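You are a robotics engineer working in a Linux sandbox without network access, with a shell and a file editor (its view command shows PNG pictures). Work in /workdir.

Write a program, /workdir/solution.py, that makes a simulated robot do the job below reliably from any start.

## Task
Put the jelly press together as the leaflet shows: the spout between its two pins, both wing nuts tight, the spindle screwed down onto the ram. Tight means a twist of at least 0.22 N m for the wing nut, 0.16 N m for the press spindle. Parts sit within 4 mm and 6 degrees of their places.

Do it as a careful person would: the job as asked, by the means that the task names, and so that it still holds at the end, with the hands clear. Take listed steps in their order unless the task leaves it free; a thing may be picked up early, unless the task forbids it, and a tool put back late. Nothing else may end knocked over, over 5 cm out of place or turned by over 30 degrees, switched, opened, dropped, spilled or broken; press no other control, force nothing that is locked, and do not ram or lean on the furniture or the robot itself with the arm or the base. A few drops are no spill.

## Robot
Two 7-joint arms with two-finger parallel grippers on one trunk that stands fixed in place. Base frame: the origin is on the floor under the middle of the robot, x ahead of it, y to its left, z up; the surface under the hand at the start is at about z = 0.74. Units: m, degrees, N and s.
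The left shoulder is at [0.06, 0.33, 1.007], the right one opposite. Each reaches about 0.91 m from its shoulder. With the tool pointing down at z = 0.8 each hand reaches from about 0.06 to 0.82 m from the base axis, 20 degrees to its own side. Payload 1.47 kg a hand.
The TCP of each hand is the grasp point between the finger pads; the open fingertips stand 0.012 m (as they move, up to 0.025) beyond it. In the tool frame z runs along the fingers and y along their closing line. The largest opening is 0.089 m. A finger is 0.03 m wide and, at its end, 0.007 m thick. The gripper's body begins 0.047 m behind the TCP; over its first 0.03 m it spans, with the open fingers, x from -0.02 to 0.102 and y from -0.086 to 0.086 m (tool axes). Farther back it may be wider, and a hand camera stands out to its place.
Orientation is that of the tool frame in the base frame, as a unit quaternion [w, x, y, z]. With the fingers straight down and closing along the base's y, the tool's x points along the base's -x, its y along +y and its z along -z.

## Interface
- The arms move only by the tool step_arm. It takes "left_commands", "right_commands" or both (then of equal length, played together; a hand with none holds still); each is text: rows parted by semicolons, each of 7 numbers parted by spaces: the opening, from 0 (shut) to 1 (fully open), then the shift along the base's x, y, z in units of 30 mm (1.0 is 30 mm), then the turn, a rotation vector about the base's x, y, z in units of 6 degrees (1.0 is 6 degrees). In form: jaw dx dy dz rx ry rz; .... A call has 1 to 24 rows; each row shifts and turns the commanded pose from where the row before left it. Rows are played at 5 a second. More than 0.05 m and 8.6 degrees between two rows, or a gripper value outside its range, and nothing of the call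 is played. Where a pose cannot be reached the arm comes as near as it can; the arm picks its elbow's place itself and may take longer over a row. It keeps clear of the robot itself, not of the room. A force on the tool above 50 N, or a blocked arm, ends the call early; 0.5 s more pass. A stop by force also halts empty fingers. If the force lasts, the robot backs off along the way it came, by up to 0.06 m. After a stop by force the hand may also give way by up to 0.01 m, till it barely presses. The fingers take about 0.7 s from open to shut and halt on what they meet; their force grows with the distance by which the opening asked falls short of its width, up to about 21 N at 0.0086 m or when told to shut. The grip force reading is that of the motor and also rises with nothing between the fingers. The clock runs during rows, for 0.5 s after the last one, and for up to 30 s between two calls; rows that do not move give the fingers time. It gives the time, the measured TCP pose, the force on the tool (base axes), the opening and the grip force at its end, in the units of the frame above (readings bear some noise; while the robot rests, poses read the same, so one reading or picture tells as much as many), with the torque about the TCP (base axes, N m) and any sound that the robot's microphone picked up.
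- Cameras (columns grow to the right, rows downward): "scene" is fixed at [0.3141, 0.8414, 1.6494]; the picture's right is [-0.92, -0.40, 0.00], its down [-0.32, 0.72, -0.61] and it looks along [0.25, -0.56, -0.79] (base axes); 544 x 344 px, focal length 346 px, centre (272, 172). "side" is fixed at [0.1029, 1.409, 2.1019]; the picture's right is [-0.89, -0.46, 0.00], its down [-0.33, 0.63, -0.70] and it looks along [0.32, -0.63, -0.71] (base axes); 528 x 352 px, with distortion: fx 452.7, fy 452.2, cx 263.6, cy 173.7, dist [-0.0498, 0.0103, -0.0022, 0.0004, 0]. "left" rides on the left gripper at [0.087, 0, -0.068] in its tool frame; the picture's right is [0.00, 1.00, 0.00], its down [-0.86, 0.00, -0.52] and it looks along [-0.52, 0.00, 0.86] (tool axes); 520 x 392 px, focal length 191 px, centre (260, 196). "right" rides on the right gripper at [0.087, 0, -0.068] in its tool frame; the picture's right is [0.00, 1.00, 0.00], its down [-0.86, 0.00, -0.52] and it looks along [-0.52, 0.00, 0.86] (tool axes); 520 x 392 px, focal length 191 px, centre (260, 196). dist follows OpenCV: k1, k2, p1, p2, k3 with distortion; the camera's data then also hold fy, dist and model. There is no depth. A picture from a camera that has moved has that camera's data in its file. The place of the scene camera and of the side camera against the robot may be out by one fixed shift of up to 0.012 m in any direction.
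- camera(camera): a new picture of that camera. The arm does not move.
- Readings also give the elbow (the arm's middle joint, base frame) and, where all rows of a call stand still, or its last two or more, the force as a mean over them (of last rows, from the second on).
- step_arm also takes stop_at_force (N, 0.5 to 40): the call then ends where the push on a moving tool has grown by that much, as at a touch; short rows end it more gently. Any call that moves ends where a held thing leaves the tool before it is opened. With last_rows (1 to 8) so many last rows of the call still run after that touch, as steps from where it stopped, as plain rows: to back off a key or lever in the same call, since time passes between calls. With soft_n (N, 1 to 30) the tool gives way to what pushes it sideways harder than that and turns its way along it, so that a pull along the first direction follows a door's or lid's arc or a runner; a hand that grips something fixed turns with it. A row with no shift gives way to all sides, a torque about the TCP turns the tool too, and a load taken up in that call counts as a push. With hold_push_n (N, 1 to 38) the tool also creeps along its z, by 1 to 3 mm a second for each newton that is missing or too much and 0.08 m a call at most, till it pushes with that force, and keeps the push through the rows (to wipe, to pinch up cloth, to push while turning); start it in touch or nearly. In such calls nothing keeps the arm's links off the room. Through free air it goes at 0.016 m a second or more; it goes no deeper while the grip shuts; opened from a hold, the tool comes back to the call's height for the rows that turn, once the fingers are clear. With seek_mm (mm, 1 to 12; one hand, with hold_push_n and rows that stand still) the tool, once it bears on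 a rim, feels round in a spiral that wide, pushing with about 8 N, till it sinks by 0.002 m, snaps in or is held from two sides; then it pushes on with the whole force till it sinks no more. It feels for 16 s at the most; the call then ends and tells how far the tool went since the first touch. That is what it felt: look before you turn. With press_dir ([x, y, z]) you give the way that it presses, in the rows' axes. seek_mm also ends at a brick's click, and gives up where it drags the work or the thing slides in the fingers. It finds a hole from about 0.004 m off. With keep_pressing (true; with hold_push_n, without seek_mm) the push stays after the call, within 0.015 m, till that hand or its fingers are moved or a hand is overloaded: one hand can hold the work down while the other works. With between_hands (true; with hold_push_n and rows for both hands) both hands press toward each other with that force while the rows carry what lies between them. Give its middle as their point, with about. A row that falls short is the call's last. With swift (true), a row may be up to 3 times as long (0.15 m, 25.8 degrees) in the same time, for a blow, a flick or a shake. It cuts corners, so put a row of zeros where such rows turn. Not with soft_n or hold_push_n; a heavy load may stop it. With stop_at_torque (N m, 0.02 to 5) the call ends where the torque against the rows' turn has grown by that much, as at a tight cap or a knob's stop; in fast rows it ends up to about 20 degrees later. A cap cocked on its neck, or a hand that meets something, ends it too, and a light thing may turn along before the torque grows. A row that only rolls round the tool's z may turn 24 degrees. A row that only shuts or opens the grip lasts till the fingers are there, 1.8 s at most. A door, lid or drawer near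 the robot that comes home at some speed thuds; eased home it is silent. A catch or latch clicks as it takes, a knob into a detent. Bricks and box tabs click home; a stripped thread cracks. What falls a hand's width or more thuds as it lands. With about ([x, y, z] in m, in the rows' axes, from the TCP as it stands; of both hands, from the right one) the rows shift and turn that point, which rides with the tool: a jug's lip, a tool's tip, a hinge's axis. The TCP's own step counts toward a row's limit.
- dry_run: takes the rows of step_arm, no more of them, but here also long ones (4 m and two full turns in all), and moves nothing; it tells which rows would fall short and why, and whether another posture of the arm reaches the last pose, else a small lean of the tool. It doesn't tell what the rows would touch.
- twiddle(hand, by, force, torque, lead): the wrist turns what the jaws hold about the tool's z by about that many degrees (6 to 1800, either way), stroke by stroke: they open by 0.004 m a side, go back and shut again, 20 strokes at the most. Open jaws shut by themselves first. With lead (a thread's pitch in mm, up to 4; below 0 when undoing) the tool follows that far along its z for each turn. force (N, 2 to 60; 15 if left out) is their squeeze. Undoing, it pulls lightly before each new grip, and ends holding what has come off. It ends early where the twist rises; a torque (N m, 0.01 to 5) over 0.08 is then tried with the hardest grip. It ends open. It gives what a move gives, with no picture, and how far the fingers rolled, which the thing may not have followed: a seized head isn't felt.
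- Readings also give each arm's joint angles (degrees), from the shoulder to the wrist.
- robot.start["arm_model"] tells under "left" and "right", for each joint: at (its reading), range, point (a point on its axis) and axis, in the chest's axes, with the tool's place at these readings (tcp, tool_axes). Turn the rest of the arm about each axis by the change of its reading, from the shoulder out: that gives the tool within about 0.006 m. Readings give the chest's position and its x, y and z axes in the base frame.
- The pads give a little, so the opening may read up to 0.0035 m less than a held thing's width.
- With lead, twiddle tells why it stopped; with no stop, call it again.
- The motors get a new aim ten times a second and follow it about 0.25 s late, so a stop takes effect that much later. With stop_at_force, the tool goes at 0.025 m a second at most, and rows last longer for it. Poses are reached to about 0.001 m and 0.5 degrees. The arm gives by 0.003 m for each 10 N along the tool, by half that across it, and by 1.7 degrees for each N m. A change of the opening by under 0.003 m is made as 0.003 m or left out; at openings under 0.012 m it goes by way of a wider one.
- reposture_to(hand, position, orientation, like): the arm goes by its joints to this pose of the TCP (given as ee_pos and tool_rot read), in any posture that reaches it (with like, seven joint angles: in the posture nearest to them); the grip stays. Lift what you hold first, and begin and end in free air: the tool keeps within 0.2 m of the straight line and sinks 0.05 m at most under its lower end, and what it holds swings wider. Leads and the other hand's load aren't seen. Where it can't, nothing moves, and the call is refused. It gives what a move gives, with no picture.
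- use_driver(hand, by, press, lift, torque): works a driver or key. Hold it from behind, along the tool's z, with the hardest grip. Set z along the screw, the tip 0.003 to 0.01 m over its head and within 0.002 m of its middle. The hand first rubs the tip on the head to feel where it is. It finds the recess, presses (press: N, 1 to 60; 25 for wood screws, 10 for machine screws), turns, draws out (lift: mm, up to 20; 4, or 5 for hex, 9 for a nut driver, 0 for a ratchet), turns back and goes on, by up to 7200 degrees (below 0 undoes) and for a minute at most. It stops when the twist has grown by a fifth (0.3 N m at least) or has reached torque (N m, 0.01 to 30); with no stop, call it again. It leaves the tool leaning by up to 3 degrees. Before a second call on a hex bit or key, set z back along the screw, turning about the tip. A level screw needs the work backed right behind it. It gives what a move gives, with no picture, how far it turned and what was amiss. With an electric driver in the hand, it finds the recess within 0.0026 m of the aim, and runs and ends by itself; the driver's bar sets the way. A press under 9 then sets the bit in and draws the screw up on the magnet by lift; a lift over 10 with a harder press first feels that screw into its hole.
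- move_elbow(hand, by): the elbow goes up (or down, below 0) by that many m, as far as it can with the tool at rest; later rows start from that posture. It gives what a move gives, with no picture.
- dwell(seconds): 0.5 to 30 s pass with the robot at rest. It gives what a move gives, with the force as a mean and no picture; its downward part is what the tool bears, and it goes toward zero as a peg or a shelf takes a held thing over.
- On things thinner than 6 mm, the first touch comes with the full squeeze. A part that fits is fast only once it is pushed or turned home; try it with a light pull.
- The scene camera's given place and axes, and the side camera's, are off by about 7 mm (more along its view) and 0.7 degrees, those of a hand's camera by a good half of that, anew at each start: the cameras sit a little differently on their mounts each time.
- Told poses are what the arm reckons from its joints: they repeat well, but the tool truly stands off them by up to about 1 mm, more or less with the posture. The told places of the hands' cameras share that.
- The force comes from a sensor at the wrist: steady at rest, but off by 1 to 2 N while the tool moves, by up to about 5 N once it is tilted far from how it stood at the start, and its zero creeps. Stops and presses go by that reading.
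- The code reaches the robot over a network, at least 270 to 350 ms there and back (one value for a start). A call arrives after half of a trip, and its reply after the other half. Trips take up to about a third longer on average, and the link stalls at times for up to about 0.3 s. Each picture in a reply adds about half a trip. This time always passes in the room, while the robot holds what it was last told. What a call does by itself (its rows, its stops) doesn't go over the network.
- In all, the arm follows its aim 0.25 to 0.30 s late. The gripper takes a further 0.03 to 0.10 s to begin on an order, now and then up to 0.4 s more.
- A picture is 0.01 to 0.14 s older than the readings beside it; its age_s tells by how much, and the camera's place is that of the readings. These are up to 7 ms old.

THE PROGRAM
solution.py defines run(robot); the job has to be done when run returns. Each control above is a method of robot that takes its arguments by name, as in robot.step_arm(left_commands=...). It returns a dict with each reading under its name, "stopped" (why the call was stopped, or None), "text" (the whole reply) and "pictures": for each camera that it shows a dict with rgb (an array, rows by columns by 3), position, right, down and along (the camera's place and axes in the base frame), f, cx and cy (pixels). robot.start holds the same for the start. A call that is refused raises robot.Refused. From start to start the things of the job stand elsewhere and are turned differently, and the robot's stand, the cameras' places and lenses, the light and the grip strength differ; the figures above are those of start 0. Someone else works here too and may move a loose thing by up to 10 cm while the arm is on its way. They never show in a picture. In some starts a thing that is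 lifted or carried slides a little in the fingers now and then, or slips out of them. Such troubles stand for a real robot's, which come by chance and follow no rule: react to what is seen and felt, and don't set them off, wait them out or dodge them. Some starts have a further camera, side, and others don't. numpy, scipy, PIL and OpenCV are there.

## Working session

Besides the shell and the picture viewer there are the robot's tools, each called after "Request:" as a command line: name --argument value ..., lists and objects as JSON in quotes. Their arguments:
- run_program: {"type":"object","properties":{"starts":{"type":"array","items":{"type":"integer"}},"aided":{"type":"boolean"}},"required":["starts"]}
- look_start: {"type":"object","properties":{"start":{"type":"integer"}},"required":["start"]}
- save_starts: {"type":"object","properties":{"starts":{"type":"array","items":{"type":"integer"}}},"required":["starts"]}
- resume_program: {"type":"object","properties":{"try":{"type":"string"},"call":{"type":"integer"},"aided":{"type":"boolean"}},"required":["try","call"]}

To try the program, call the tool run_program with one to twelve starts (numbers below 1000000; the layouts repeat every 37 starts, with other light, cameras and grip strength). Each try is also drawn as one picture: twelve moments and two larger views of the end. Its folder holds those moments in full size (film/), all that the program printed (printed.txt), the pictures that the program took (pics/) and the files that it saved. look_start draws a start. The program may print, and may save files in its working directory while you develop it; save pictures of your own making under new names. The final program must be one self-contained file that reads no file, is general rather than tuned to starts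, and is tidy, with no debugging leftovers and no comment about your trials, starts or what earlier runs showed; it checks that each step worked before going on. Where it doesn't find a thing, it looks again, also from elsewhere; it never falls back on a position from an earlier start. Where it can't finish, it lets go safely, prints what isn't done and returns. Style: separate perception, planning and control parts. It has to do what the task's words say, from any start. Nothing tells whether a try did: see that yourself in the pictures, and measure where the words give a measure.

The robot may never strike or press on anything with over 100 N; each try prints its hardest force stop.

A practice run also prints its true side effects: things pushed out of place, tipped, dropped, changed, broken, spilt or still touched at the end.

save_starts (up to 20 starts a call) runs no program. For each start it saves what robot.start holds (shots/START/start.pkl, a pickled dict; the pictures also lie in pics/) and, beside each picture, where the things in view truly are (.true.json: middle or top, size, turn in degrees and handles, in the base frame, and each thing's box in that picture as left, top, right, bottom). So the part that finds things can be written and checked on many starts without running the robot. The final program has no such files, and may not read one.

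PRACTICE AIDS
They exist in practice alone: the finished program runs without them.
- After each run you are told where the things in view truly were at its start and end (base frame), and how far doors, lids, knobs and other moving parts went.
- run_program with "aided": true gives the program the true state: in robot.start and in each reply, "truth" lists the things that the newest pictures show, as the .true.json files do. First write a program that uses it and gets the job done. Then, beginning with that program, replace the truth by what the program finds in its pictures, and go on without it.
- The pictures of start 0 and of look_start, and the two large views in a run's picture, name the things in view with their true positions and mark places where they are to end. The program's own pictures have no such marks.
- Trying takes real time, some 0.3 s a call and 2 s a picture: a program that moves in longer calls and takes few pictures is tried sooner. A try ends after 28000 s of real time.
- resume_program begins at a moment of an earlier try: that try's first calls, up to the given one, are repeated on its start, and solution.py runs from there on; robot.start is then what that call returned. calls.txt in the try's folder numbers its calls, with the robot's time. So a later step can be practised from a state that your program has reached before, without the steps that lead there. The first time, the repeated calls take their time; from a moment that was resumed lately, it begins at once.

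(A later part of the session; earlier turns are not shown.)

```bash
cd /workdir; cat src/g_grips.py src/g_views.py
```

```text
# =============================================================================================
# Planning: grips, seats and transfers
# =============================================================================================

# Where a part can be pinched: a point between the pads, the closing line, the part's width there,
# how far below the point the fingers reach, and whether the pads meet only a small spot.
Pinch = namedtuple("Pinch", "point axis width depth price spot")
# The tool's pose in the part's frame once it holds it, and as the fingers begin to close.
Grip = namedtuple("Grip", "pose closing width price")
Take = namedtuple("Take", "hand thing grip opening")


def pinches(point, axis, width, depths, price=0.0, degrees=(0,), spot=False):
    """Pinches in some turns about the part's z, each dearer the less deep the fingers reach."""
    return [Pinch(carry(turn(Z * angle * DEG), MM * np.array(point)),
                  carry(turn(Z * angle * DEG), axis), width * MM, depth * MM, price + 0.2 * k, spot)
            for angle in degrees for k, depth in enumerate(depths)]


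LEANS = np.radians([0, 10, -10, 20, -20, 35, -35, 45, -45, 55, -55])
SIDES, ROUND_ABOUT = range(0, 360, 40), range(0, 180, 15)
PINCHES = {
    "pan": pinches((89.4, 0, 13), X, 6, [8.8], 0, range(40, 321, 20)),
    "ring": pinches((56, 0, 13), X, 24, [11, 3.5], 0, SIDES),
    "stave": [pinch for height, price in ((66, 0), (48, 0.1), (30, 0.4), (14, 0.5))
              for pinch in pinches((0, 0, height), Y, 11.8, [11, -3], price)
              + pinches((0, 0, height), X, 30.6, [5, 1, -2.7], price + 0.05)]
    + pinches((0, 0, 87), Y, 6, [8, 3], 0.2) + pinches((0, 0, 87), X, 27, [8, 3], 0.2),
    "hoop": pinches((62.2, 0, 12), X, 4.4, [10, 3.5], 0, SIDES),
    "ram": pinches((0, 0, 80), X, 31.2, [14, 6], 0, ROUND_ABOUT),
    "yoke": pinches((0, 0, 8), Y, 34.8, [7]),
    "washer": (pinches((0, 0, 2), X, 21.8, [4.5], 0, ROUND_ABOUT, spot=True)
               + pinches((0, 0, 2), X, 21.8, [1.3], 1.5, ROUND_ABOUT, spot=True)),
    "nut": (pinches((0, 0, 17), Y, 3.4, [4])
            + pinches((0, 0, 18.5), X, 44.6, [5.3, 3.8], 0.3, spot=True)
            + pinches((0, 0, 11), Z, 22.2, [5, 2], 0.2) + pinches((0, 0, 6), Z, 12.2, [-2.5], 0.6)
            + pinches((0, 0, 9), X, 45, [2], 0.8)),
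    "spindle": (pinches((0, 0, 67.3), Y, 48, [8], 0, (0, 60, 120))
                + pinches((0, 0, 67.3), X, 51.8, [12], 0.2, (0, 60, 120))
                + pinches((0, 0, 67.3), Z, 14.6, [-8], 0.2)),
}


def hides_foot(kind, tool):
    """Whether a part's top hides its foot from the camera of a tool, given in the part's frame."""
    eye, (radius, _, height) = origin(tool @ CAMERA_ON_TOOL), SHAPES[kind].high
    return norm(eye[:2]) * height < 1.6 * radius * eye[2]


def grips(kind, pose):
    """The grips on a part in a pose, from above or leaning about the closing line.

    Where that line slopes, the tool either slopes with it or stays level; then the pads turn the
    part into line, unless they meet only a spot of it.
    """
    found, back = [], inverse(pose)
    for pinch in PINCHES[kind]:
        point, axis = carry(pose, pinch.point), pose[:3, :3] @ pinch.axis
        slope = np.arcsin(np.clip(axis[2], -1, 1))
        if abs(slope) > 55 * DEG:
            continue
        down = unit(axis[2] * axis - Z)
        aside = np.cross(axis, down)
        for lean, flip in itertools.product(LEANS[:-2] if pinch.spot else LEANS, (1, -1)):
            along, rise = np.cos(lean) * down + np.sin(lean) * aside, 0.015 * abs(np.sin(lean))
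            offset = rise
            if pinch.spot:
                offset = 0.015 * np.cos(lean) - 1.2 * pinch.depth * np.tan(45 * DEG - abs(lean))
            tip = point + (pinch.depth - rise) * down + np.sign(lean) * offset * aside
            tool = shift(*tip - finger_length(pinch.width) * along)
            tool[:3, :3] = np.c_[np.cross(flip * axis, along), flip * axis, along]
            price = pinch.price + 0.5 * (kind == "spindle" and hides_foot(kind, back @ tool))
            if abs(slope) < 27 * DEG:
                found.append(Grip(back @ tool, back @ tool, pinch.width, price))
            if 4 * DEG < abs(slope) < (20 if pinch.spot else 55) * DEG:
                level = back @ turned_about(point, aside * slope) @ tool
                held = level if pinch.spot else back @ tool
                found.append(Grip(held, level, pinch.width, price + abs(slope)))
    return found


# How a part goes in: on what it sits, and where; its height over its seat when it may first
# touch, and when it is let go; how far it is turned so that its thread takes.
Fitting = namedtuple("Fitting", "base spots entry release twist", defaults=(0, 0))
FITTINGS = {
    "stand": Fitting("stand", [np.eye(4)], 0),
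    "pan": Fitting("stand", [place(0, 0, PLATE, -90 * DEG)], 11 * MM),
    "ring": Fitting("pan", [shift(z=4 * MM)], 8 * MM),
    "stave": Fitting("ring", [turn(Z * NINTH * k) @ place(SOCKET, 0, 4 * MM, 90 * DEG)
                              for k in range(9)], 14 * MM),
    "hoop": Fitting("ring", [shift(z=81.5 * MM)], 18 * MM, 11.5 * MM),
    "ram": Fitting("ring", [shift(z=18 * MM)], 81.3 * MM),
    "yoke": Fitting("stand", [shift(z=POST_TOP)], 30 * MM),
    "washer": Fitting("stand", [shift(x, 0, POST_TOP + 16 * MM) for x in (POST, -POST)],
                      14 * MM, 4 * MM),
    "nut": Fitting("washer", [shift(z=11 * MM)], 3 * MM, twist=45 * DEG),
    "spindle": Fitting("yoke", [shift(z=19 * MM)], 3 * MM, twist=45 * DEG),
}

# How a threaded part is driven home: its pitch and its travel; the height on it at which the
# fingertips work and their opening as they drive and as they go back; the angle of a stroke, and
# how much of it is play; the twist, in N m, that it is given.
Thread = namedtuple("Thread", "pitch travel height drive back stroke play twist")
THREADS = {
    "nut": Thread(1.25 * MM, 7.4 * MM, 8 * MM, 23 * MM, 55 * MM, 190 * DEG, 10 * DEG, 0.38),
    "spindle": Thread(5 * MM, 24.5 * MM, 58 * MM, 0, 60 * MM, 240 * DEG, 0, 0.3),
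}


class Seat(namedtuple("Seat", "base local entry release twist", defaults=(0, 0, 0))):
    """A place for a part, in the frame of the thing that takes it, or on the table."""

    @property
    def pose(self):
        return self.base.pose @ self.local if self.base else self.local


def seats_for(world, kind):
    """All places for the parts of a kind."""
    base, spots, *fitting = FITTINGS[kind]
    return [Seat(thing, spot, *fitting) for thing in world.every(base) for spot in spots]


def seat_under(world, thing):
    """The seat in which a part sits, or on whose thread it runs; or None."""
    symmetry = KINDS[thing.kind].symmetry
    for seat in seats_for(world, thing.kind):
        off = inverse(seat.pose) @ thing.pose
        if seat.twist:
            off[2, 3] -= np.clip(off[2, 3], -THREADS[thing.kind].travel - 2 * MM, 0)
        turned = 0 if seat.twist or not symmetry else wrap(yaw_of(off), 2 * np.pi / symmetry)
        if norm(origin(off)) < 3.5 * MM and max(tilt_of(off), abs(turned)) < 5.5 * DEG:
            return seat
    return None


def driving_pose(chain, point, yaw):
    """The tool's pose with its fingertips round a point, leaning no more than the reach asks."""
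    outward = np.cross(-Z, unit((point - chain.shoulder) * (1, 1, 0)))
    for lean in np.arange(0, 25) * DEG:
        tool = tool_pose(point + 0.008 * Z, yaw, outward * lean) @ shift(z=-0.017)
        if chain.stretch(tool) < LONGEST_ARM - 2 * MM:
            return tool
    return None


def cheapest(options, extra):
    """Go through (least cost, option) pairs by their full cost, finding extra costs as needed."""
    waiting = []
    for count, (least, option) in enumerate(sorted(options, key=lambda pair: pair[0])):
        while waiting and waiting[0][0] <= least:
            yield heapq.heappop(waiting)[2]
        cost = least + extra(*option)
        if cost < np.inf:
            heapq.heappush(waiting, (cost, count, option))
    yield from (option for *_, option in sorted(waiting))


def crowding(gap):
    return np.inf if gap < 0.6 * MM else max(0.0, 1 - gap / (6 * MM)) ** 2


def column_gap(room, tool, opening, height=0.06):
    """The clearance of a hand that comes straight down to a pose."""
    gap = lowest(tool, opening) - TABLE + 5.3 * MM
    if gap < 5.3 * MM:
        return 0
    for lift in np.arange(0, height + MM, 0.015):
        gap = min(gap, room.gap(gripper(opening), raised(tool, lift), 6 * MM))
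        if gap < 0:
            break
    return gap


def approach(room, thing, grip):
    """The opening with which to come down on a thing, and the cost of how close that is."""
    tool, options = thing.pose @ grip.closing, []
    if gripper(grip.width + 3 * MM).gap(carry(inverse(grip.pose), thing.shape.cloud), MM) < 0:
        return 0, np.inf
    for margin in (11 * MM, 7 * MM, 4 * MM, 2.5 * MM):
        opening = max(grip.width + 2 * margin, 0.013)
        cost = crowding(column_gap(room, tool, opening)) + 2 * crowding(margin - MM)
        cost += 9 * (column_gap(Room(thing.cloud), raised(tool, MM), opening, 0.02) < 0.6 * MM)
        options.append((cost, -opening))
        if cost == 0:
            break
    cost, opening = min(options)
    sight = np.linspace(origin(raised(tool, 0.03) @ CAMERA_ON_TOOL), thing.middle, 30)[:-4]
    hidden = room.tree.query(sight, distance_upper_bound=6 * MM)[0].min() < np.inf
    return -opening, cost + 0.3 * hidden if cost < 9 else np.inf


def parting(width):
    """The opening with which a part is let go."""
    return max(width + 7 * MM, 0.013)


def put_efforts(chain, grip, goals, seat, most_lean):
    """How awkward it is to bring a gripped part to each of some poses, fitted like a seat."""
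    efforts = chain.effort(shift(z=seat.entry + 5 * MM) @ goals @ grip.pose)
    if seat.twist:
        efforts = np.maximum(efforts, chain.effort(goals @ turn(-Z * seat.twist) @ grip.pose))
    return np.where(lean_of(goals @ grip.pose) < most_lean, efforts, np.inf)


def put_crowding(room, grip, seat):
    tool = raised(seat.pose, seat.release) @ grip.pose
    return crowding(column_gap(room, tool, parting(grip.width)))


class Planner:
    """Chooses the hand, the grip and the place for each move of a part."""

    def __init__(self, world, chains):
        self.world, self.chains, self.failed = world, chains, []

    def distrust(self, tool, width):
        """The cost of a grip's likeness to those that have just failed."""
        return sum(0.25 * (width == other_width) + 0.25 * (apart(tool, other)[1] < 25 * DEG)
                   for other, other_width in self.failed)

    def room(self, *without, balls=()):
        clouds = [thing.cloud for thing in self.world.besides(*without)]
        return Room(np.vstack([np.zeros((0, 3))] + clouds), balls)

    def next_seat(self, kind):
        """The next place for a part of a kind, in each of the turns that it may have there.

        Places at the end of the arms' reach come first, then those that are close to a post.
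        """
        def urgency(seat):
            tool = tool_pose(origin(seat.pose) + 0.1 * Z, 0)
            stretch = min(chain.stretch(tool) for chain in self.chains.values())
            return max(stretch, LONGEST_ARM), abs(carry(inverse(stand.pose), origin(seat.pose))[0])

        (stand,), taken = self.world.every("stand"), self.world.fitted(kind)
        seat = max((seat for seat in seats_for(self.world, kind) if all(
            norm((origin(seat.pose) - origin(other.pose))[:2]) > 0.015 for other in taken)),
            key=urgency)
        turns = 24 if seat.twist else KINDS[kind].symmetry or 12
        return [seat._replace(local=seat.local @ turn(Z * 2 * np.pi * k / turns))
                for k in range(turns)]

    def transfers(self, things, seats, most_lean, prices=0):
        """Takes, each with a seat, by which a thing gets to one of the seats; the best first."""
        if not seats:
            return
        rooms = {thing: self.room(thing) for thing in things}
        goals, options = np.array([seat.pose for seat in seats]), []
        for thing in things:
            ways = prices + 0.3 * norm(goals[:, :3, 3] - origin(thing.pose))
            for grip, (hand, chain) in itertools.product(grips(thing.kind, thing.pose),
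                                                         self.chains.items()):
                tool = thing.pose @ grip.closing
                pick = chain.effort(tool) + grip.price + self.distrust(tool, grip.width)
                if pick < np.inf:
                    costs = pick + ways + put_efforts(chain, grip, goals, seats[0], most_lean)
                    options += [(costs[i], (hand, thing, grip, seats[i]))
                                for i in np.argsort(costs)[:6] if costs[i] < np.inf]
        approaches = {}

        def extra(hand, thing, grip, seat):
            if id(grip) not in approaches:
                approaches[id(grip)] = approach(rooms[thing], thing, grip)
            cost = approaches[id(grip)][1]
            return cost + put_crowding(rooms[thing], grip, seat) if cost < np.inf else cost

        for hand, thing, grip, seat in cheapest(options, extra):
            yield Take(hand, thing, grip, approaches[id(grip)][0]), seat

    def direct(self, things, most_lean):
        """Transfers of one of some parts straight to its seat."""
        kind = things[0].kind
        things = [thing for thing in things if kind == "spindle" or tilt_of(thing.pose) < 30 * DEG]
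        return self.transfers(things, self.next_seat(kind), most_lean)

    def relays(self, thing, most_lean, chain, shunned):
        """Transfers of a part to a place on the table from which an arm can take it to its seat.

        Squat parts may be set down tilted, as they right themselves.
        """
        room, rest, finals = self.room(thing), rests_of(thing)[0], self.next_seat(thing.kind)
        goals, onward = np.array([seat.pose for seat in finals]), []
        for grip in grips(thing.kind, rest):
            efforts = put_efforts(chain, grip, goals, finals[0], most_lean)
            costs = (efforts[i] + put_crowding(room, grip, finals[i])
                     for i in np.argsort(efforts)[:6] if efforts[i] < np.inf)
            onward.append((grip, chain, next((cost for cost in costs if cost < np.inf), np.inf)))
        places, prices = self.waiting_places(thing, rest, onward, shunned)
        steps = {"nut": 2, "ram": 2, "washer": 4}.get(thing.kind, 0) * lying(thing)
        tilts, drop = 12 * DEG * np.arange(-steps, steps + 1), 4 * MM * (thing.kind in SMALL)
        rests = [resting(thing.shape, X * tilt) @ rest for tilt in tilts]
        seats = [Seat(None, pose @ rest, drop, drop) for pose in places for rest in rests]
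        return self.transfers([thing], seats, np.pi, (prices[:, None] + abs(tilts)).ravel())

    def detours(self, thing):
        """Transfers of a lying part to a place where it lies free and can be stood up."""
        seats, prices = [], []
        for rest in rests_of(thing)[1:]:
            onward = [(grip, chain, lean_of(grip.pose)) for grip in grips(thing.kind, rest)
                      if lean_of(grip.pose) < 70 * DEG for chain in self.chains.values()]
            places, more = self.waiting_places(thing, rest, onward)
            seats += [Seat(None, pose @ rest, 8 * MM, 8 * MM) for pose in places]
            prices += list(more)
        return self.transfers([thing], seats, np.pi, np.array(prices))

    def waiting_places(self, thing, rest, onward, shunned=()):
        """Free places at which a part at rest can be taken by a grip that goes on, with costs."""
        places, prices = self.free_places(thing, rest)
        best, alone = np.full(len(places), np.inf), Thing(thing.kind, raised(rest, TABLE))
        for grip, chain, cost in onward:
            if cost < np.inf and approach(Room([]), alone, grip)[1] < np.inf:
                best = np.minimum(best, chain.effort(places @ rest @ grip.pose) + grip.price + cost)
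        for pose in shunned:
            best[norm(places[:, :2, 3] - origin(pose)[:2]) < 0.1] = np.inf
        return places[best < np.inf], (prices + best)[best < np.inf]

    def free_places(self, thing, rest):
        """Poses on the table with room for a part, and the cost of how crowded each is."""
        outline = self.world.outline
        cells = grid(outline.min(0), outline.max(0), 0.025).reshape(-1, 3)
        extent = norm(carry(rest, thing.shape.corners)[:, :2]).max()
        points = np.vstack([other.cloud for other in self.world.besides(thing)])
        gaps = cKDTree(points[:, :2]).query(cells[:, :2])[0] - extent
        edge = depth_inside(outline, cells) - extent
        reach = np.max([norm(cells - chain.shoulder) for chain in self.chains.values()], 0)
        prices = 8 * np.maximum(0.07 - gaps, 0) + 8 * np.maximum(0.07 - edge, 0)
        usable = np.flatnonzero((gaps > 0.015) & (edge > 0.02) & (reach < 1.15))
        angles = np.arange(0, 360, 20) * DEG
        places = [place(*cells[i], angle) for i in usable for angle in angles]
        return np.reshape(places, (-1, 4, 4)), np.repeat(prices[usable], len(angles))


# =============================================================================================
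# Planning: where to look from
# =============================================================================================

SURVEY_HEIGHT = TABLE + 0.32


def parking(chain):
    """Where a hand waits, out of the other's way and clear of the work."""
    side = np.sign(chain.shoulder[1])
    return tool_pose((0.3, side * 0.55, SURVEY_HEIGHT + 0.02), side * 130 * DEG)


def coverage(view, cells):
    """How well a view shows each cell from each of four sides."""
    sight = view.eye - cells
    sides = np.array([X, Y, -X, -Y])
    facing = np.maximum(unit(sight * (1, 1, 0)) @ sides.T, 0) ** 2
    sharpness = np.minimum(0.42 / norm(sight), 1.1) ** 3
    return facing * (sharpness * view.shows(cells))[:, None]


def next_views(chains, views, cells, outline, count, least_gain):
    """The hands and tool poses whose pictures would add the most to what is seen of the cells."""
    options = []
    for hand, chain in chains.items():
        for radius, bearing, facing in itertools.product(
                (0.32, 0.42, 0.52, 0.62), np.arange(-120, 121, 15) * DEG,
                np.arange(45, 316, 45) * DEG):
            point = chain.shoulder * (1, 1, 0) + radius * heading(bearing) + SURVEY_HEIGHT * Z
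            own_side = point[1] * np.sign(chain.shoulder[1]) > -0.1
            if own_side and -0.06 < depth_inside(outline, point):
                tool = tool_pose(point, bearing + facing)
                options.append((hand, tool, coverage(views[0].imagined(tool), cells)))
    covered, chosen = sum(coverage(view, cells) for view in views), []
    while options and len(chosen) < count:
        gains = [np.mean(np.exp(-2 * covered) * (1 - np.exp(-2 * more))) for *_, more in options]
        if max(gains) < least_gain:
            break
        hand, tool, more = options.pop(int(np.argmax(gains)))
        covered = covered + more
        chosen.append((hand, tool))
    return chosen


def views_round(chains, room, point, height, count):
    """Hands and tool poses that show a point from several sides, with the camera over it."""
    def clear(chain, tool):
        while room.hand_gap(chain.pulled_in(tool), WIDEST, enough=0.03) < 0.025:
            tool = raised(tool, 0.015)
        return chain.pulled_in(tool)

    chosen = []
    for yaw in np.arange(count) * 2 * np.pi / count:
        options = []
        for (hand, chain), turned in itertools.product(chains.items(), np.radians([0, 25, -25])):
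            aim = point + height * Z - 0.02 * heading(yaw + turned)
            tool = clear(chain, tool_pose(aim, yaw + turned))
            if abs(chain.wrist_angle(tool)) < 150 * DEG:
                cost = norm(origin(tool) - aim) + 0.05 * abs(turned) + 0.1 * chain.stretch(tool)
                options.append((cost, hand, tool))
        chosen += [option[1:] for option in sorted(options, key=lambda option: option[0])[:1]]
    return chosen
```

```bash
cd /workdir; cat src/h_arm.py src/i_hands.py
```

```text
# =============================================================================================
# Control: one arm's motions and touches
# =============================================================================================


class Trouble(Exception):
    """The job can't go on; the text says why."""


class Setback(Trouble):
    """A step did not work out; the things that it names need a fresh look."""

    def __init__(self, text, *things):
        super().__init__(text)
        self.things = things


def read_pose(reply, hand):
    w, *axis = unit(reply[hand + "_tool_rot"])
    angle = wrap(2 * np.arctan2(norm(axis), w))
    return shift(*reply[hand + "_ee_pos"]) @ turn(unit(axis) * angle)


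def step_between(start, end):
    return np.r_[origin(end) - origin(start), turn_vector(end @ inverse(start))]


STILL = np.zeros(6)


class Arm:
    """One arm with its gripper and camera."""

    def __init__(self, robot, hand):
        self.robot, self.hand = robot, hand
        chest = shift(*robot.start["chest position"])
        chest[:3, :3] = np.array(robot.start["chest axes"]).T
        self.chain = Chain(robot.start["arm_model"][hand], chest)
        self.lens, self.held, self.load, self.source = Lens(), None, None, None
        self.bias = np.zeros(3)
        self.read(robot.start)
        self.jaw = self.opening

    def read(self, reply):
        self.reply = reply
        self.stand_at(shift(*self.bias) @ read_pose(reply, self.hand))
        self.joints = np.radians(reply[self.hand + "_joint angles"])
        self.opening = reply[self.hand + "_grip_width"]
        self.force = np.array(reply[self.hand + "_contact_force"])
        self.torque = np.array(reply[self.hand + "_ft_torque"])

    def stand_at(self, tool):
        self.tool = tool
        if self.held:
            self.held.pose = tool @ self.load.pose

    def hold(self, thing):
        """Take it that a thing, or nothing, now rides with the tool."""
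        self.held = thing
        self.load = thing and Load(thing.shape, inverse(self.tool) @ thing.pose)

    def rows(self, steps, **options):
        """Play steps, each a shift and a rotation vector; tell why they were stopped, if so."""
        text = "; ".join(" ".join(f"{value:.4f}" for value in (
            np.clip(self.jaw / WIDEST, 0, 1), *step[:3] / 0.03, *step[3:] / (6 * DEG)))
            for step in np.reshape(steps, (-1, 6)))
        try:
            self.read(self.robot.step_arm(**{self.hand + "_commands": text}, **options))
        except self.robot.Refused as refusal:
            raise Setback(f"a move of the {self.hand} arm was refused: {refusal}") from None
        stopped, thing = self.reply["stopped"], self.held
        if thing and (self.opening < 0.8 * MM or "left the tool" in str(stopped)):
            self.hold(None)
            raise Setback(f"the {thing.kind} slipped out of the fingers", thing)
        return stopped

    def travel(self, poses):
        """Go through poses in free air."""
        while poses:
            chunk, poses = [self.tool] + poses[:22], poses[22:]
            steps = [step_between(a, b) for a, b in zip(chunk, chunk[1:])]
            stopped = self.rows(steps + [STILL] * (not poses))
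            distance, angle = apart(self.tool, chunk[-1])
            if stopped or distance > 0.008 or angle > 3 * DEG:
                raise Setback(f"the {self.hand} arm did not arrive ({stopped or 'fell short'})")

    def nudge(self, step, pace=0.02, **options):
        """Shift and turn by a step, in rows no longer than the pace, and come to rest."""
        step = np.r_[step, STILL][:6]
        count = int(np.clip(np.ceil(max(norm(step[:3]) / pace, norm(step[3:]) / (4 * DEG))), 1, 22))
        return self.rows([step / count] * count + [STILL] * 2, **options)

    def move(self, goal, pace=0.02, **options):
        return self.nudge(step_between(self.tool, goal), pace, **options)

    def roll(self, angle, pace=22 * DEG, **options):
        """Turn about the tool's own axis; above 0 is the way in which a screw goes in."""
        count = int(np.clip(np.ceil(abs(angle) / pace), 1, 21))
        return self.rows([np.r_[0, 0, 0, self.tool[:3, 2] * angle / count]] * count + [STILL] * 3,
                         **options)

    def reposture(self, joints):
        """Go by the joints to another posture with the same pose of the tool."""
        try:
            self.read(self.robot.reposture_to(
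                hand=self.hand, position=self.reply[self.hand + "_ee_pos"],
                orientation=self.reply[self.hand + "_tool_rot"], like=np.degrees(joints).tolist()))
        except self.robot.Refused:
            self.read(self.robot.move_elbow(hand=self.hand, by=0.2))

    def set_jaw(self, opening):
        self.jaw = opening
        self.rows([STILL] * 3)

    def look(self):
        """A picture; from here on the tool's pose is reckoned as its camera tells it."""
        picture = self.robot.camera(camera=self.hand)["pictures"][self.hand]
        view = View(picture, self.lens, self.opening)
        self.bias = self.bias + origin(view.tool) - origin(self.tool)
        self.stand_at(view.tool)
        return view


# =============================================================================================
# Control: looking, taking and putting
# =============================================================================================


# Offsets to try when a part doesn't go in, in units of its clearance.
FEELERS = [np.zeros(2)] + [radius * heading(angle * DEG)[:2] for radius, angles in (
    (1, (90, 270, 0, 180)), (1.5, (45, 135, 225, 315)), (2, (0, 180, 90, 270)),
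    (2.5, (30, 150, 210, 330)), (3, (0, 180, 90, 270, 60, 120, 240, 300))) for angle in angles]


class Hands:
    """Both arms, at work among the things of a world."""

    def __init__(self, robot):
        self.world = World()
        self.arms = {hand: Arm(robot, hand) for hand in HANDS}
        self.chains = {hand: arm.chain for hand, arm in self.arms.items()}
        self.planner = Planner(self.world, self.chains)
        self.parked = set()

    def room(self, arm, *without):
        return self.planner.room(arm.held, *without, balls=arm.chain.balls(arm.joints)[:7])

    def route(self, arm, goal):
        return find_route(arm.chain, arm.joints, arm.tool, goal, self.room(arm),
                          max(arm.opening, arm.jaw), arm.load)

    def go(self, arm, goal, stay_above=False):
        route = self.route(arm, goal)
        if route is None:
            raise Setback(f"the {arm.hand} hand finds no clear way")
        arm.travel(route.across + route.down * (not stay_above))

    def relax(self, arm):
        """Undo the roll that the upper arm has gathered, with the hand high and empty."""
        if abs(arm.joints[2]) > 35 * DEG and not arm.held:
            self.go(arm, arm.chain.pulled_in(raised(arm.tool, max(SURVEY_HEIGHT - arm.tool[2, 3], 0))))
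            joints = arm.chain.elbow_up(arm.tool)
            if joints is not None:
                arm.reposture(joints)
                note("relaxed", arm.hand, np.degrees(arm.joints).round())

    def park(self, arm):
        if arm.hand not in self.parked:
            self.relax(arm)
            self.go(arm, parking(arm.chain))
            self.relax(arm)
            self.parked.add(arm.hand)

    def use(self, hand):
        """One arm, with the other out of its way."""
        for other in self.arms.values():
            if other.hand != hand:
                self.park(other)
        self.parked.discard(hand)
        return self.arms[hand]

    def tour(self, stops):
        """Pictures from some hands and poses, in a handy order."""
        def detour(stop):
            hand, tool = stop
            return 9 * (hand in self.parked) + np.dot(apart(self.arms[hand].tool, tool), (1, 0.2))

        views, stops = [], list(stops)
        while stops:
            hand, tool = stops.pop(np.argmin([detour(stop) for stop in stops]))
            arm = self.use(hand)
            self.relax(arm)
            arm.jaw = arm.jaw if arm.held else WIDEST
            route = self.route(arm, tool)
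            if route:
                arm.travel(route.across + route.down)
                views.append(arm.look())
        return views

    def look_round(self, point, height, count):
        return self.tour(views_round(self.chains, self.planner.room(), point, height, count))

    def survey(self, views):
        """Pictures that, with the given ones, show all of the table that is within reach."""
        for count in (6, 9):
            outline = self.world.outline = table_outline(views)
            if outline is None:
                raise Trouble("the table is not in sight")
            cells = grid(outline.min(0), outline.max(0), 0.04)
            near = np.min([norm(cells - chain.shoulder) for chain in self.chains.values()], 0) < 0.97
            cells = cells[near & (depth_inside(outline, cells) > 0)]
            views = views + self.tour(next_views(self.chains, views, cells, outline, count, 0.012))
        self.world.outline = table_outline(views)
        return views

    def look(self, arm):
        """A picture, against which the pose of a held part is checked."""
        view = arm.look()
        if arm.held:
            self.world.check_in_hand(arm.held, view)
            arm.hold(arm.held)
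        return view

    def choose(self, transfers):
        """The first of some transfers for which the arm finds its way; or None."""
        for arm in self.arms.values():
            self.relax(arm)
        barred = set()
        untried = (pair for pair in transfers if (pair[0].hand, id(pair[0].grip)) not in barred)
        for take, seat in itertools.islice(untried, 12):
            arm, tool = self.arms[take.hand], take.thing.pose @ take.grip.closing
            load = Load(take.thing.shape, inverse(take.grip.pose))
            room = self.room(arm, take.thing)
            there = find_route(arm.chain, arm.joints, arm.tool, tool, room, take.opening)
            goal = raised(seat.pose, seat.entry + 4 * MM) @ take.grip.pose
            if not there:
                barred.add((take.hand, id(take.grip)))
            elif find_route(arm.chain, there.joints, tool, goal, room, take.grip.width, load):
                return take, seat
            note("no route for", take.hand, take.thing.kind, "there" if not there else "on", origin(tool), yaw_and_lean(tool)[0] / DEG, lean_of(tool) / DEG)
        return None

    def take(self, take):
        """Pick a thing up and lift it clear of what it rested on."""
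        arm, thing, grip = self.use(take.hand), take.thing, take.grip
        note("TAKE", take.hand, thing.kind, thing.middle, "tilt", round(tilt_of(thing.pose) / DEG), "lean", round(lean_of(thing.pose @ grip.closing) / DEG), "width", grip.width, "opening", take.opening)
        arm.jaw = take.opening
        above = thing.cloud[:, 2].max() + 0.012 - lowest(thing.pose @ grip.closing, take.opening)
        for stay_above in (True, False):
            goal = arm.chain.pulled_in(raised(thing.pose @ grip.closing, above))
            self.go(arm, goal, stay_above)
            if not self.world.confirm(thing, self.look(arm), FLAT if lying(thing) else freedom(thing)):
                raise Setback(f"the {thing.kind} is not where it was", thing)
        goal, arm.source = thing.pose @ grip.closing, thing.pose
        arm.move(arm.chain.pulled_in(raised(goal, above - 0.004)))
        shallow = thing.cloud[:, 2].max() - lowest(goal, grip.width) < 4 * MM
        arm.move(raised(goal, -3 * MM * shallow), 0.005, stop_at_force=3 if shallow else 6)
        short = origin(arm.tool) - origin(goal)
        if max(norm(short[:2]), short[2]) < 2.5 * MM:
            arm.set_jaw(0)
            if max(0.55 * grip.width - 3 * MM, 0.8 * MM) < arm.opening < grip.width + 3.5 * MM:
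                centring = carry(inverse(arm.tool), origin(goal))[1]
                thing.pose = goal @ shift(y=-centring) @ inverse(grip.pose)
                arm.hold(thing)
                if not arm.move(arm.chain.pulled_in(raised(arm.tool, 0.03)), 0.005, stop_at_force=8):
                    self.look(arm)
                    return arm
                arm.move(goal, 0.005, stop_at_force=20)
                arm.hold(None)
            arm.set_jaw(take.opening)
        arm.move(arm.chain.pulled_in(raised(arm.tool, above)), 0.008)
        raise Setback(f"the {thing.kind} was not gripped well", thing)

    def aim(self, arm, seat, height):
        """The tool's pose at which its load stands at a height over a seat."""
        return raised(seat.pose, height) @ inverse(arm.load.pose)

    def sight(self, arm, seat):
        """Fit the load and the seat's base to one picture; the yoke hides too much of its base."""
        view, kind = self.look(arm), arm.held.kind
        if seat.base and kind == "washer":
            self.world.sight_stud(origin(seat.pose), view)
        elif seat.base and kind != "yoke" and not self.world.confirm(seat.base, view):
            raise Setback(f"the {seat.base.kind} is not where it was", seat.base)
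        note("   off", carry(inverse(seat.pose), origin(arm.held.pose)) / MM, turn_vector(inverse(seat.pose) @ arm.held.pose) / DEG)

    def hover(self, arm, seat):
        """Bring the load to just over the place where it may first touch its seat."""
        self.go(arm, self.aim(arm, seat, seat.entry + 8 * MM), stay_above=True)
        self.sight(arm, seat)
        for height in (20 * MM, 4 * MM):
            for _ in range(3):
                goal = self.aim(arm, seat, seat.entry + height)
                rise = max(arm.tool[2, 3] - goal[2, 3], 0)
                arm.move(arm.chain.pulled_in(raised(goal, rise)))
                if not arm.move(arm.chain.pulled_in(goal), 0.005, stop_at_force=4):
                    break
                arm.nudge(Z * 15 * MM)
                self.sight(arm, seat)
            else:
                raise Setback(f"something is in the way of the {arm.held.kind}", seat.base)
            self.sight(arm, seat)
        arm.move(self.aim(arm, seat, seat.entry + 4 * MM), stop_at_force=4)

    def put(self, arm, seat):
        """Bring the load onto a seat and let it go."""
        self.hover(arm, seat)
        if not (self.start_thread if seat.twist else self.feel_in)(arm, seat):
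            raise Setback(f"the {arm.held.kind} does not go in", seat.base)
        if seat.base and arm.held.kind == "hoop":
            self.tip_down(arm, seat)
        self.let_go(arm)

    def tip_down(self, arm, seat):
        """Tip a load that is held by its rim till the far side rests on the seat."""
        middle = origin(arm.held.pose)
        across = (middle - carry(arm.tool, 0.02 * Z)) * (1, 1, 0)
        angle = (middle[2] - seat.pose[2, 3]) / (2 * norm(across))
        arm.move(turned_about(middle - across, np.cross(Z, unit(across)) * angle) @ arm.tool)

    def feel_in(self, arm, seat):
        """Lower the load, feeling for the way in with light touches; tell whether it went in."""
        def height():
            return arm.held.pose[2, 3] - seat.pose[2, 3] - seat.release

        over = self.aim(arm, seat, seat.entry + 3 * MM)
        beyond = 0 if seat.base and seat.release else seat.release + 4 * MM
        for offset in FEELERS:
            if any(offset):
                arm.nudge(Z * 2.5 * MM)
                arm.move(raised(over, arm.tool[2, 3] - over[2, 3]) @ shift(*offset * 0.7 * MM))
            arm.nudge(-Z * (height() + beyond), 0.0015, stop_at_force=4)
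            note("LEFT", height() / MM)
            if seat.entry == seat.release or height() < (seat.entry - seat.release) / 2:
                return True
        return False

    def start_thread(self, arm, seat):
        """Set the load on its thread and turn it; tell whether it then stands a light pull."""
        down = (-Z).tolist()
        for again in (False, True, True):
            if again:
                self.hover(arm, seat)
            arm.nudge(-Z * 14 * MM, 0.001, stop_at_force=3)
            note("LEFT", (arm.held.pose[2, 3] - seat.pose[2, 3]) / MM)
            if arm.held.pose[2, 3] > seat.pose[2, 3]:
                arm.rows([STILL] * 3, hold_push_n=6, seek_mm=4, press_dir=down)
            arm.nudge(np.r_[0, 0, 0, -Z * seat.twist], hold_push_n=4, press_dir=down,
                      about=(origin(arm.held.pose) - origin(arm.tool)).tolist())
            height = arm.tool[2, 3]
            arm.nudge(Z * 6 * MM, 0.001, stop_at_force=7)
            if arm.tool[2, 3] < height + 1.5 * MM:
                return True
        return False

    def tighten(self, thing, seat):
        """Turn a threaded part, stroke by stroke, till it is home and takes its twist."""
        thread, tight = THREADS[thing.kind], False

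        def stance(chain, wrist):
            point = carry(thing.pose, thread.height * Z)
            return driving_pose(chain, point, azimuth(point - chain.shoulder) + np.pi + wrist)

        def left():
            return thing.pose[2, 3] - seat.pose[2, 3] + thread.travel

        arm = self.use(min(HANDS, key=lambda hand: norm(thing.middle - self.chains[hand].shoulder)))
        wrist = yaw_of(thing.pose) - azimuth(thing.middle - arm.chain.shoulder)
        period = 2 * np.pi / KINDS[thing.kind].symmetry
        wrist = thread.stroke / 2 - (thread.stroke / 2 - wrist + 25 * DEG) % period + 25 * DEG
        if stance(arm.chain, wrist) is None:
            raise Trouble(f"the {thing.kind} is out of reach")
        self.relax(arm)
        arm.jaw = thread.back
        self.go(arm, raised(stance(arm.chain, wrist), 0.022))
        while left() > -2 * thread.pitch:
            if arm.move(stance(arm.chain, wrist), 0.005, stop_at_force=8):
                break
            arm.set_jaw(thread.drive)
            tight = self.stroke(arm, -thread.stroke / 2, thread.twist)
            turned = wrist - arm.chain.wrist_angle(arm.tool) - thread.play
            thing.pose = thing.pose @ place(0, 0, -thread.pitch * turned / (2 * np.pi), -turned)
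            arm.set_jaw(thread.back)
            if tight or turned < 30 * DEG:
                break
            wrist = thread.stroke / 2
            arm.roll(-thread.stroke)
        arm.move(arm.chain.pulled_in(raised(arm.tool, 0.035)), 0.008)
        note("TIGHT", thing.kind, tight, left() / MM)
        if not tight or left() > 0.3 * thread.travel:
            raise Setback(f"the {thing.kind} is not tight", thing)

    def stroke(self, arm, end, twist):
        """Roll on to a wrist angle, slowly once it gets stiff; tell whether the twist is held."""
        def left():
            return arm.chain.wrist_angle(arm.tool) - end

        if not arm.roll(left(), 12 * DEG, stop_at_torque=0.12) and arm.torque[2] < twist:
            return False
        for _ in range(int(left() / (4 * DEG)) + 1):
            arm.roll(4 * DEG, 2 * DEG)
            note("twist", arm.torque[2], arm.opening / MM, arm.chain.wrist_angle(arm.tool) / DEG)
            if all(arm.torque[2] > twist and not arm.rows([STILL]) for _ in range(3)):
                return True
        return False

    def put_back(self, arm):
        """Put a load back where it came from, or else down on what is under it."""
        if not arm.held and arm.jaw < arm.opening - 3 * MM:
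            arm.set_jaw(arm.opening + 9 * MM)
        with contextlib.suppress(Setback):
            if arm.held:
                self.put(arm, Seat(None, arm.source, 25 * MM))
        with contextlib.suppress(Setback):
            if arm.held:
                depth = lowest(arm.tool, arm.opening, arm.load) - TABLE + 4 * MM
                arm.nudge(-Z * depth, 0.005, stop_at_force=4)
                self.let_go(arm)

    def let_go(self, arm):
        thing = arm.held
        arm.hold(None)
        arm.set_jaw(max(arm.opening + 9 * MM, 0.013))
        above = thing.cloud[:, 2].max() + 0.01 - lowest(arm.tool, arm.opening)
        arm.move(arm.chain.pulled_in(raised(arm.tool, max(above, 0.01))), 0.008)
```

```bash
cd /workdir; cat src/j_job.py src/e_world.py
```

```text
# =============================================================================================
# The job
# =============================================================================================

ORDER = ("stand", "pan", "ring", "stave", "hoop", "ram", "yoke", "washer", "nut", "spindle")
PATIENCE = 14             # moves and setbacks allowed for getting one part in


class Job(Hands):
    """Works through the leaflet, part by part."""

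    def work(self, start):
        """Do the job, and tell what is left undone."""
        try:
            self.begin(start)
            self.assemble()
        except Trouble as trouble:
            print("Stopped:", trouble)
            note("TROUBLE", trouble)
        self.clear_away()
        return self.undone()

    def undone(self):
        return [kind for kind in ORDER if len(self.world.fitted(kind)) < KINDS[kind].count]

    def begin(self, start):
        views = [View(start["pictures"][hand], arm.lens, arm.opening)
                 for hand, arm in self.arms.items()]
        for arm in self.arms.values():
            arm.move(raised(arm.tool, max(SURVEY_HEIGHT - arm.tool[2, 3], 0)))
        self.world.chart(self.survey(views), [arm.lens for arm in self.arms.values()])

    def assemble(self):
        tries, most, doubted = 0, 0, []
        while self.undone() or doubted:
            count = sum(thing.fitted for thing in self.world.things)
            tries, most = (tries + 1) * (count <= most), max(count, most)
            checkpoint(self, self.undone()[:1])
            if tries > PATIENCE:
                raise Trouble("the next part can't be got into its place")
            try:
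                self.recover(doubted)
                for kind in self.undone()[:1]:
                    self.advance(kind)
            except Setback as setback:
                print("Setback:", setback)
                note("LOST", setback)
                doubted += setback.things

    def clear_away(self):
        for arm in self.arms.values():
            self.put_back(arm)
        for arm in self.arms.values():
            with contextlib.suppress(Setback):
                self.park(arm)

    def advance(self, kind):
        """Make one move that brings a part of a kind into its place, or nearer to it."""
        if not (self.world.loose(kind) or self.seek(kind) or self.seek(kind, leniency=0.8)):
            raise Trouble(f"the {kind} is not to be found")
        for thing in self.world.loose(kind):
            seat = seat_under(self.world, thing)
            if seat:
                return self.make_fast(thing, seat)
        plan = self.plan(kind)
        if not plan:
            raise Setback(f"there is no way to move the {kind}", *self.world.loose(kind))
        return self.transfer(*plan)

    def transfer(self, take, seat):
        """Move a part, and see how it has come to rest."""
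        thing, tumbled = take.thing, lying(take.thing)
        self.planner.failed.append((thing.pose @ take.grip.closing, take.grip.width))
        arm = self.take(take)
        self.put(arm, seat)
        self.planner.failed.pop()
        if seat.twist:
            thing.pose = place(*origin(thing.pose)[:2], seat.pose[2, 3], yaw_of(thing.pose))
        elif seat.base:
            thing.pose, view = seat.pose, arm.look()
            confirmed = self.world.confirm(thing, view, LOOSE * 0.2, 0.35)
            if thing.kind == "ram":
                self.world.confirm(*self.world.every("stand"), view)
            note("SEATED", thing.kind, confirmed, carry(inverse(seat.pose), origin(thing.pose)) / MM, turn_vector(inverse(seat.pose) @ thing.pose) / DEG)
            if not (confirmed and seat_under(self.world, thing)):
                raise Setback(f"the {thing.kind} does not look seated", thing)
        else:
            note("RELAY to", origin(seat.pose), tilt_of(seat.pose) / DEG)
            thing.pose = set_down(thing)
            if tumbled:
                self.seek(thing.kind, thing)

    def make_fast(self, thing, seat):
        """Finish a part that sits in its seat."""
        x, y, z = origin(thing.pose)
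        thing.pose = place(x, y, z if seat.twist else seat.pose[2, 3], yaw_of(thing.pose))
        if seat.twist:
            self.tighten(thing, seat)
        elif thing.kind in ("stave", "washer"):
            thing.pose = seat.pose
        elif thing.kind == "stand" and not any(
                self.world.face_stand(thing, self.look_round((x, y, z), height, count))
                for height, count in ((0.24, 3), (0.2, 4))):
            raise Setback("the stand's pins are not to be made out", thing)
        thing.fitted = True
        self.planner.failed.clear()

    def plan(self, kind):
        """The next move for a part of a kind; or None."""
        loose, goal = self.world.loose(kind), origin(self.planner.next_seat(kind)[0].pose)
        chains = sorted(self.chains.values(), key=lambda chain: norm(chain.shoulder - goal))
        for most_lean in np.radians([58] if kind == "spindle" else [3, 22]):
            plan = self.choose(self.planner.direct(loose, most_lean))
            for chain, thing in itertools.product(chains, loose):
                plan = plan or self.plan_relay(thing, most_lean, chain)
            if plan:
                return plan
        detours = (self.choose(self.planner.detours(thing)) for thing in loose if lying(thing))
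        return next(filter(None, detours), None)

    def plan_relay(self, thing, most_lean, chain):
        """A move to a place on the table from which the part is sure to go on; or None."""
        pose, shunned = thing.pose, []
        for _ in range(4):
            plan = self.choose(self.planner.relays(thing, most_lean, chain, shunned))
            if not plan:
                return None
            thing.pose = set_down(thing.moved(plan[1].pose))
            onward, thing.pose = self.choose(self.planner.direct([thing], most_lean)), pose
            if onward:
                return plan
            shunned.append(plan[1].pose)
        return None

    def recover(self, doubted):
        """Free the hands, and work off a list of things whose places are in doubt."""
        for arm in self.arms.values():
            doubted.insert(0, arm.held)
            self.put_back(arm)
        while doubted:
            thing = doubted.pop(0)
            if thing in self.world.things:
                if not thing.fitted:
                    thing.pose = raised(thing.pose, -max(hovering(thing, self.world.things), 0))
                self.seek(thing.kind, thing)

    def seek(self, kind, doubted=None, leniency=1.0):
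        """Look for a part that is missing or in doubt; tell whether it was found."""
        doubted = [doubted] if doubted else []
        known = len(self.world.every(kind)) - len(doubted)
        points = [thing.middle for thing in doubted] or self.world.homes(kind)
        for views, region, close in self.lookouts(kind, points):
            self.world.take_stock(views, region, [kind] * close, doubted)
            if close and leniency < 1:
                self.world.find([kind], views, region, leniency=leniency)
            if len(self.world.every(kind)) > known:
                return True
        return False

    def lookouts(self, kind, points):
        """Pictures, their region and whether they are close-ups: near points, then all over."""
        def close_up(point):
            views = self.look_round(point, 0.09 if kind in SMALL else 0.13, 4)
            return views, grown(point[:2], 0.14), True

        def overviews():
            for x, y, _ in points:
                yield self.look_round((x, y, TABLE), 0.24, 3), grown((x, y), 0.22)
            views = self.tour((hand, parking(chain)) for hand, chain in self.chains.items())
            yield self.survey(views), grown(self.world.outline, 0.02)

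        if kind in SMALL:
            yield from map(close_up, points)
        for views, region in overviews():
            yield views, region, False
            glimpses = search(kind, views, self.world.known(kind), region, 3)
            yield from (close_up(thing.middle) for thing, value in glimpses[:4]
                        if kind in SMALL or value > 0.5 * KINDS[kind].least)


def run(robot):
    undone = Job(robot).work(robot.start)
    print("Not done: " + ", ".join(undone) if undone else "The press is put together.")


# =============================================================================================
# Perception: what is believed about the room
# =============================================================================================

LARGE = ("stand", "yoke", "ring", "rack", "board", "hoop", "pan")
SMALL = ("washer", "nut")
HOMES = {"washer": (0.026, 0, 0.016), "nut": (-0.09, 0, 0.01)}      # in the frame of the board


class World:
    """The table and the things on it."""

    def __init__(self):
        self.things, self.outline = [], None

    def every(self, kind):
        return [thing for thing in self.things if thing.kind == kind]

    def loose(self, kind):
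        return [thing for thing in self.every(kind) if not thing.fitted]

    def fitted(self, kind):
        return [thing for thing in self.every(kind) if thing.fitted]

    def besides(self, *things):
        return [thing for thing in self.things if thing not in things]

    def missing(self, kind):
        return KINDS[kind].count - len(self.every(kind))

    def known(self, kind):
        """The things that are surely no part of a kind."""
        return [thing for thing in self.things if thing.kind != "clutter"
                or (kind in SMALL and thing.shape.high[2] > TABLE + 0.05)]

    def homes(self, kind):
        """Where the board keeps the parts of a kind."""
        return [carry(board.pose, HOMES[kind]) for board in self.every("board") if kind in HOMES]

    def chart(self, views, lenses):
        """Find the table and the things in a first survey, and calibrate the lenses on them."""
        region = grown(self.outline, 0.02)
        for lens in lenses:
            aim_lens([view for view in views if view.lens is lens])
        self.find(LARGE, views, region, leniency=0.7)
        fit(self.things, [FLAT] * len(self.things), views, (), (4, 3, 3, 2, 2, 1.4), lenses)
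        self.things = [thing for thing in self.things
                       if polish(thing, views, self.things) > KINDS[thing.kind].least]
        for kinds in (LARGE, ("stave", "ram", "spindle")):
            self.find(kinds, views, region)
            fit(self.things, [freedom(thing) for thing in self.things], views, (),
                (2, 2, 1.4, 1.4, 1, 1), lenses)
        self.things += find_clutter(views, self.things, self.outline)
        for board in self.every("board"):
            self.find(("washer",), views, grown(board.cloud[:, :2], 0.01))

    def find(self, kinds, views, region, hints=(), leniency=1.0):
        """Search a region for the missing things of some kinds, for as long as more are found."""
        for kind in kinds:
            while self.missing(kind):
                poses = [hint.pose for hint in hints if hint.kind == kind]
                found = search(kind, views, self.known(kind), region, self.missing(kind), poses,
                               kind not in LARGE or bool(poses))
                note("found", kind, [(round(v, 2), t.middle.round(3), round(tilt_of(t.pose) / DEG)) for t, v in found[:self.missing(kind) + 1]])
                found = [thing for thing, value in found if value > leniency * KINDS[kind].least]
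                if not found:
                    break
                self.things += found[:self.missing(kind)]

    def take_stock(self, views, region, kinds, doubted=()):
        """From new pictures, forget what has left a region and look there for what is missing."""
        kinds = [kind for kind in KINDS if kind in kinds or kind not in SMALL]
        gone = [thing for thing in doubted if not thing.fitted]
        self.things = self.besides(*gone)
        if len(gone) < len(doubted):
            self.refit_press(views)
        for thing in list(self.things):
            if not thing.fitted and depth_inside(region, thing.middle) > 0 and (
                    thing.shape.radius < 0.1 if thing.kind == "clutter"
                    else thing.kind in kinds and not self.still_there(thing, views)):
                note("gone", thing.kind, thing.middle)
                self.things.remove(thing)
                gone.append(thing)
        self.find(kinds, views, region, gone)
        self.things += find_clutter(views, self.things, self.outline, region)

    def still_there(self, thing, views):
        """Refit a loose thing to new pictures; deny it only if they show its place without it."""
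        views, others = best_views(views, thing.middle, 6), self.besides(thing)
        trial = thing.moved(thing.pose)
        value = polish(trial, views, others)
        note("   recheck", thing.kind, round(merit(thing, views, others), 2), round(value, 2), (trial.middle - thing.middle) / MM)
        if value < 0.8 * KINDS[thing.kind].least:
            return not self.in_sight(thing, views)
        if value > merit(thing, views, others) + 0.03:
            thing.pose = trial.pose
        return True

    def refit_press(self, views):
        """Refit the stand, with all that is fitted on it, to new pictures."""
        (stand,) = self.every("stand")
        views, others = best_views(views, stand.middle, 6), self.besides(stand)
        starts = [stand.moved(shift(*step) @ stand.pose) for step in [0 * Z, *circle(0.012, 6)]]
        trial, value = best_fit(starts, views, others, FLAT)
        note("   press", round(merit(stand, views, others), 2), round(value, 2), (trial.middle - stand.middle) / MM)
        if value > merit(stand, views, others) + 0.04:
            self.move_press(trial.pose @ inverse(stand.pose))

    def face_stand(self, stand, views):
        """Turn the stand the way round that its pins show; tell whether they show it clearly."""
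        self.refit_press(views)
        ways = [stand.moved(stand.pose @ turn(Z * angle)) for angle in (0, np.pi)]
        marks = [pin_marks(way, views, self.besides(stand)) for way in ways]
        note("PINS", np.array(marks))
        stand.pose = ways[np.argmax(marks)].pose
        return np.ptp(marks) > 0.15

    def move_press(self, motion):
        for thing in self.things:
            if thing.fitted or thing.kind == "stand":
                thing.pose = motion @ thing.pose

    def in_sight(self, thing, views):
        """Whether the pictures would show enough of a thing to tell that it is there."""
        return exposure(thing, views, self.things) > 0.55

    def refit(self, thing, view, spread, starts):
        """The best fit to one picture that is found from some poses, and its merit."""
        others, fits = self.besides(thing), []
        widest = np.clip(3 * MM * view.focal / norm(view.eye - thing.middle), 2.5, 6)
        for start in starts:
            trial, value = thing.moved(start), -1
            for _ in range(4):
                rival = trial.moved(trial.pose)
                fit([rival], [spread], [view], others, [*np.geomspace(widest, 1, 6), 1])
                gain = merit(rival, [view], others) - value
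                if gain < 0.02:
                    break
                trial, value = rival, value + gain
            fits.append((trial.pose, value))
        return max(fits, key=lambda pair: pair[1])

    def confirm(self, thing, view, spread=FLAT + UPWARD, leniency=0.6):
        """Refit a thing to a new picture, if that bears it out; far only on clear evidence."""
        others = self.besides(thing)
        steady = thing.moved(thing.pose)
        fit([steady], [spread * 0.025], [view], others, (1.4, 1.4, 1, 1))
        pose, value = steady.pose, merit(steady, [view], others)
        far, more = self.refit(thing, view, spread, [thing.pose])
        note("confirm", thing.kind, round(value, 2), (steady.middle - thing.middle) / MM, round(more, 2), (thing.moved(far).middle - thing.middle) / MM, turn_vector(far @ inverse(thing.pose)) / DEG)
        if more > value + 0.04:
            pose, value = far, more
        if value < leniency * KINDS[thing.kind].least:
            return not self.in_sight(thing, [view])
        thing.pose = pose
        return True

    def sight_stud(self, foot, view):
        """Refit the press by the top of one stud, if a picture shows it."""
        top = foot * (1, 1, 0) + (TABLE + STUD_TOP) * Z
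        if view.shows(top + circle(3.5 * MM), self.things).all():
            note("stud", (find_disc(view, top, 3 * MM, 3.5 * MM) - top) / MM)
            self.move_press(shift(*find_disc(view, top, 3 * MM, 3.5 * MM) - top))

    def check_in_hand(self, thing, view):
        """Refit a held thing; far only if the picture clearly shows that it has slid."""
        others, play = self.besides(thing), play_in_hand(thing, view.tool)

        def support(trial):
            return edge_support(trial, [view], others)[0]

        sags = np.arange(-3 if thing.kind == "spindle" else -1, 3.1, 0.5) if norm(play[3:, 1]) > 0.5 * DEG else [0]
        trials = [thing.moved(raised(twisted(thing.pose, sag * play[:, 1], thing.middle), -drop))
                  for drop in np.arange(-2, 15, 1.5) * MM for sag in sags]
        steady, trials = thing.moved(thing.pose), sorted(trials, key=support)[-3:]
        fit([steady], [play * 0.3], [view], others, (2, 1.4, 1, 1))
        for trial in trials:
            fit([trial], [play], [view], others, (4, 2.8, 2, 1.4, 1, 1))
        slid = max(trials, key=support)
        best = slid if support(slid) > support(steady) + 0.04 else steady
        note("inhand", thing.kind, round(support(steady), 2), round(support(slid), 2), ((best.middle - thing.middle) @ view.tool[:3, :3] / MM).round(1), (turn_vector(best.pose @ inverse(thing.pose)) @ view.tool[:3, :3] / DEG).round(1), "MOVED" * int(apart(best.pose, thing.pose)[0] > 1.5 * MM))
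        thing.pose = best.pose
```

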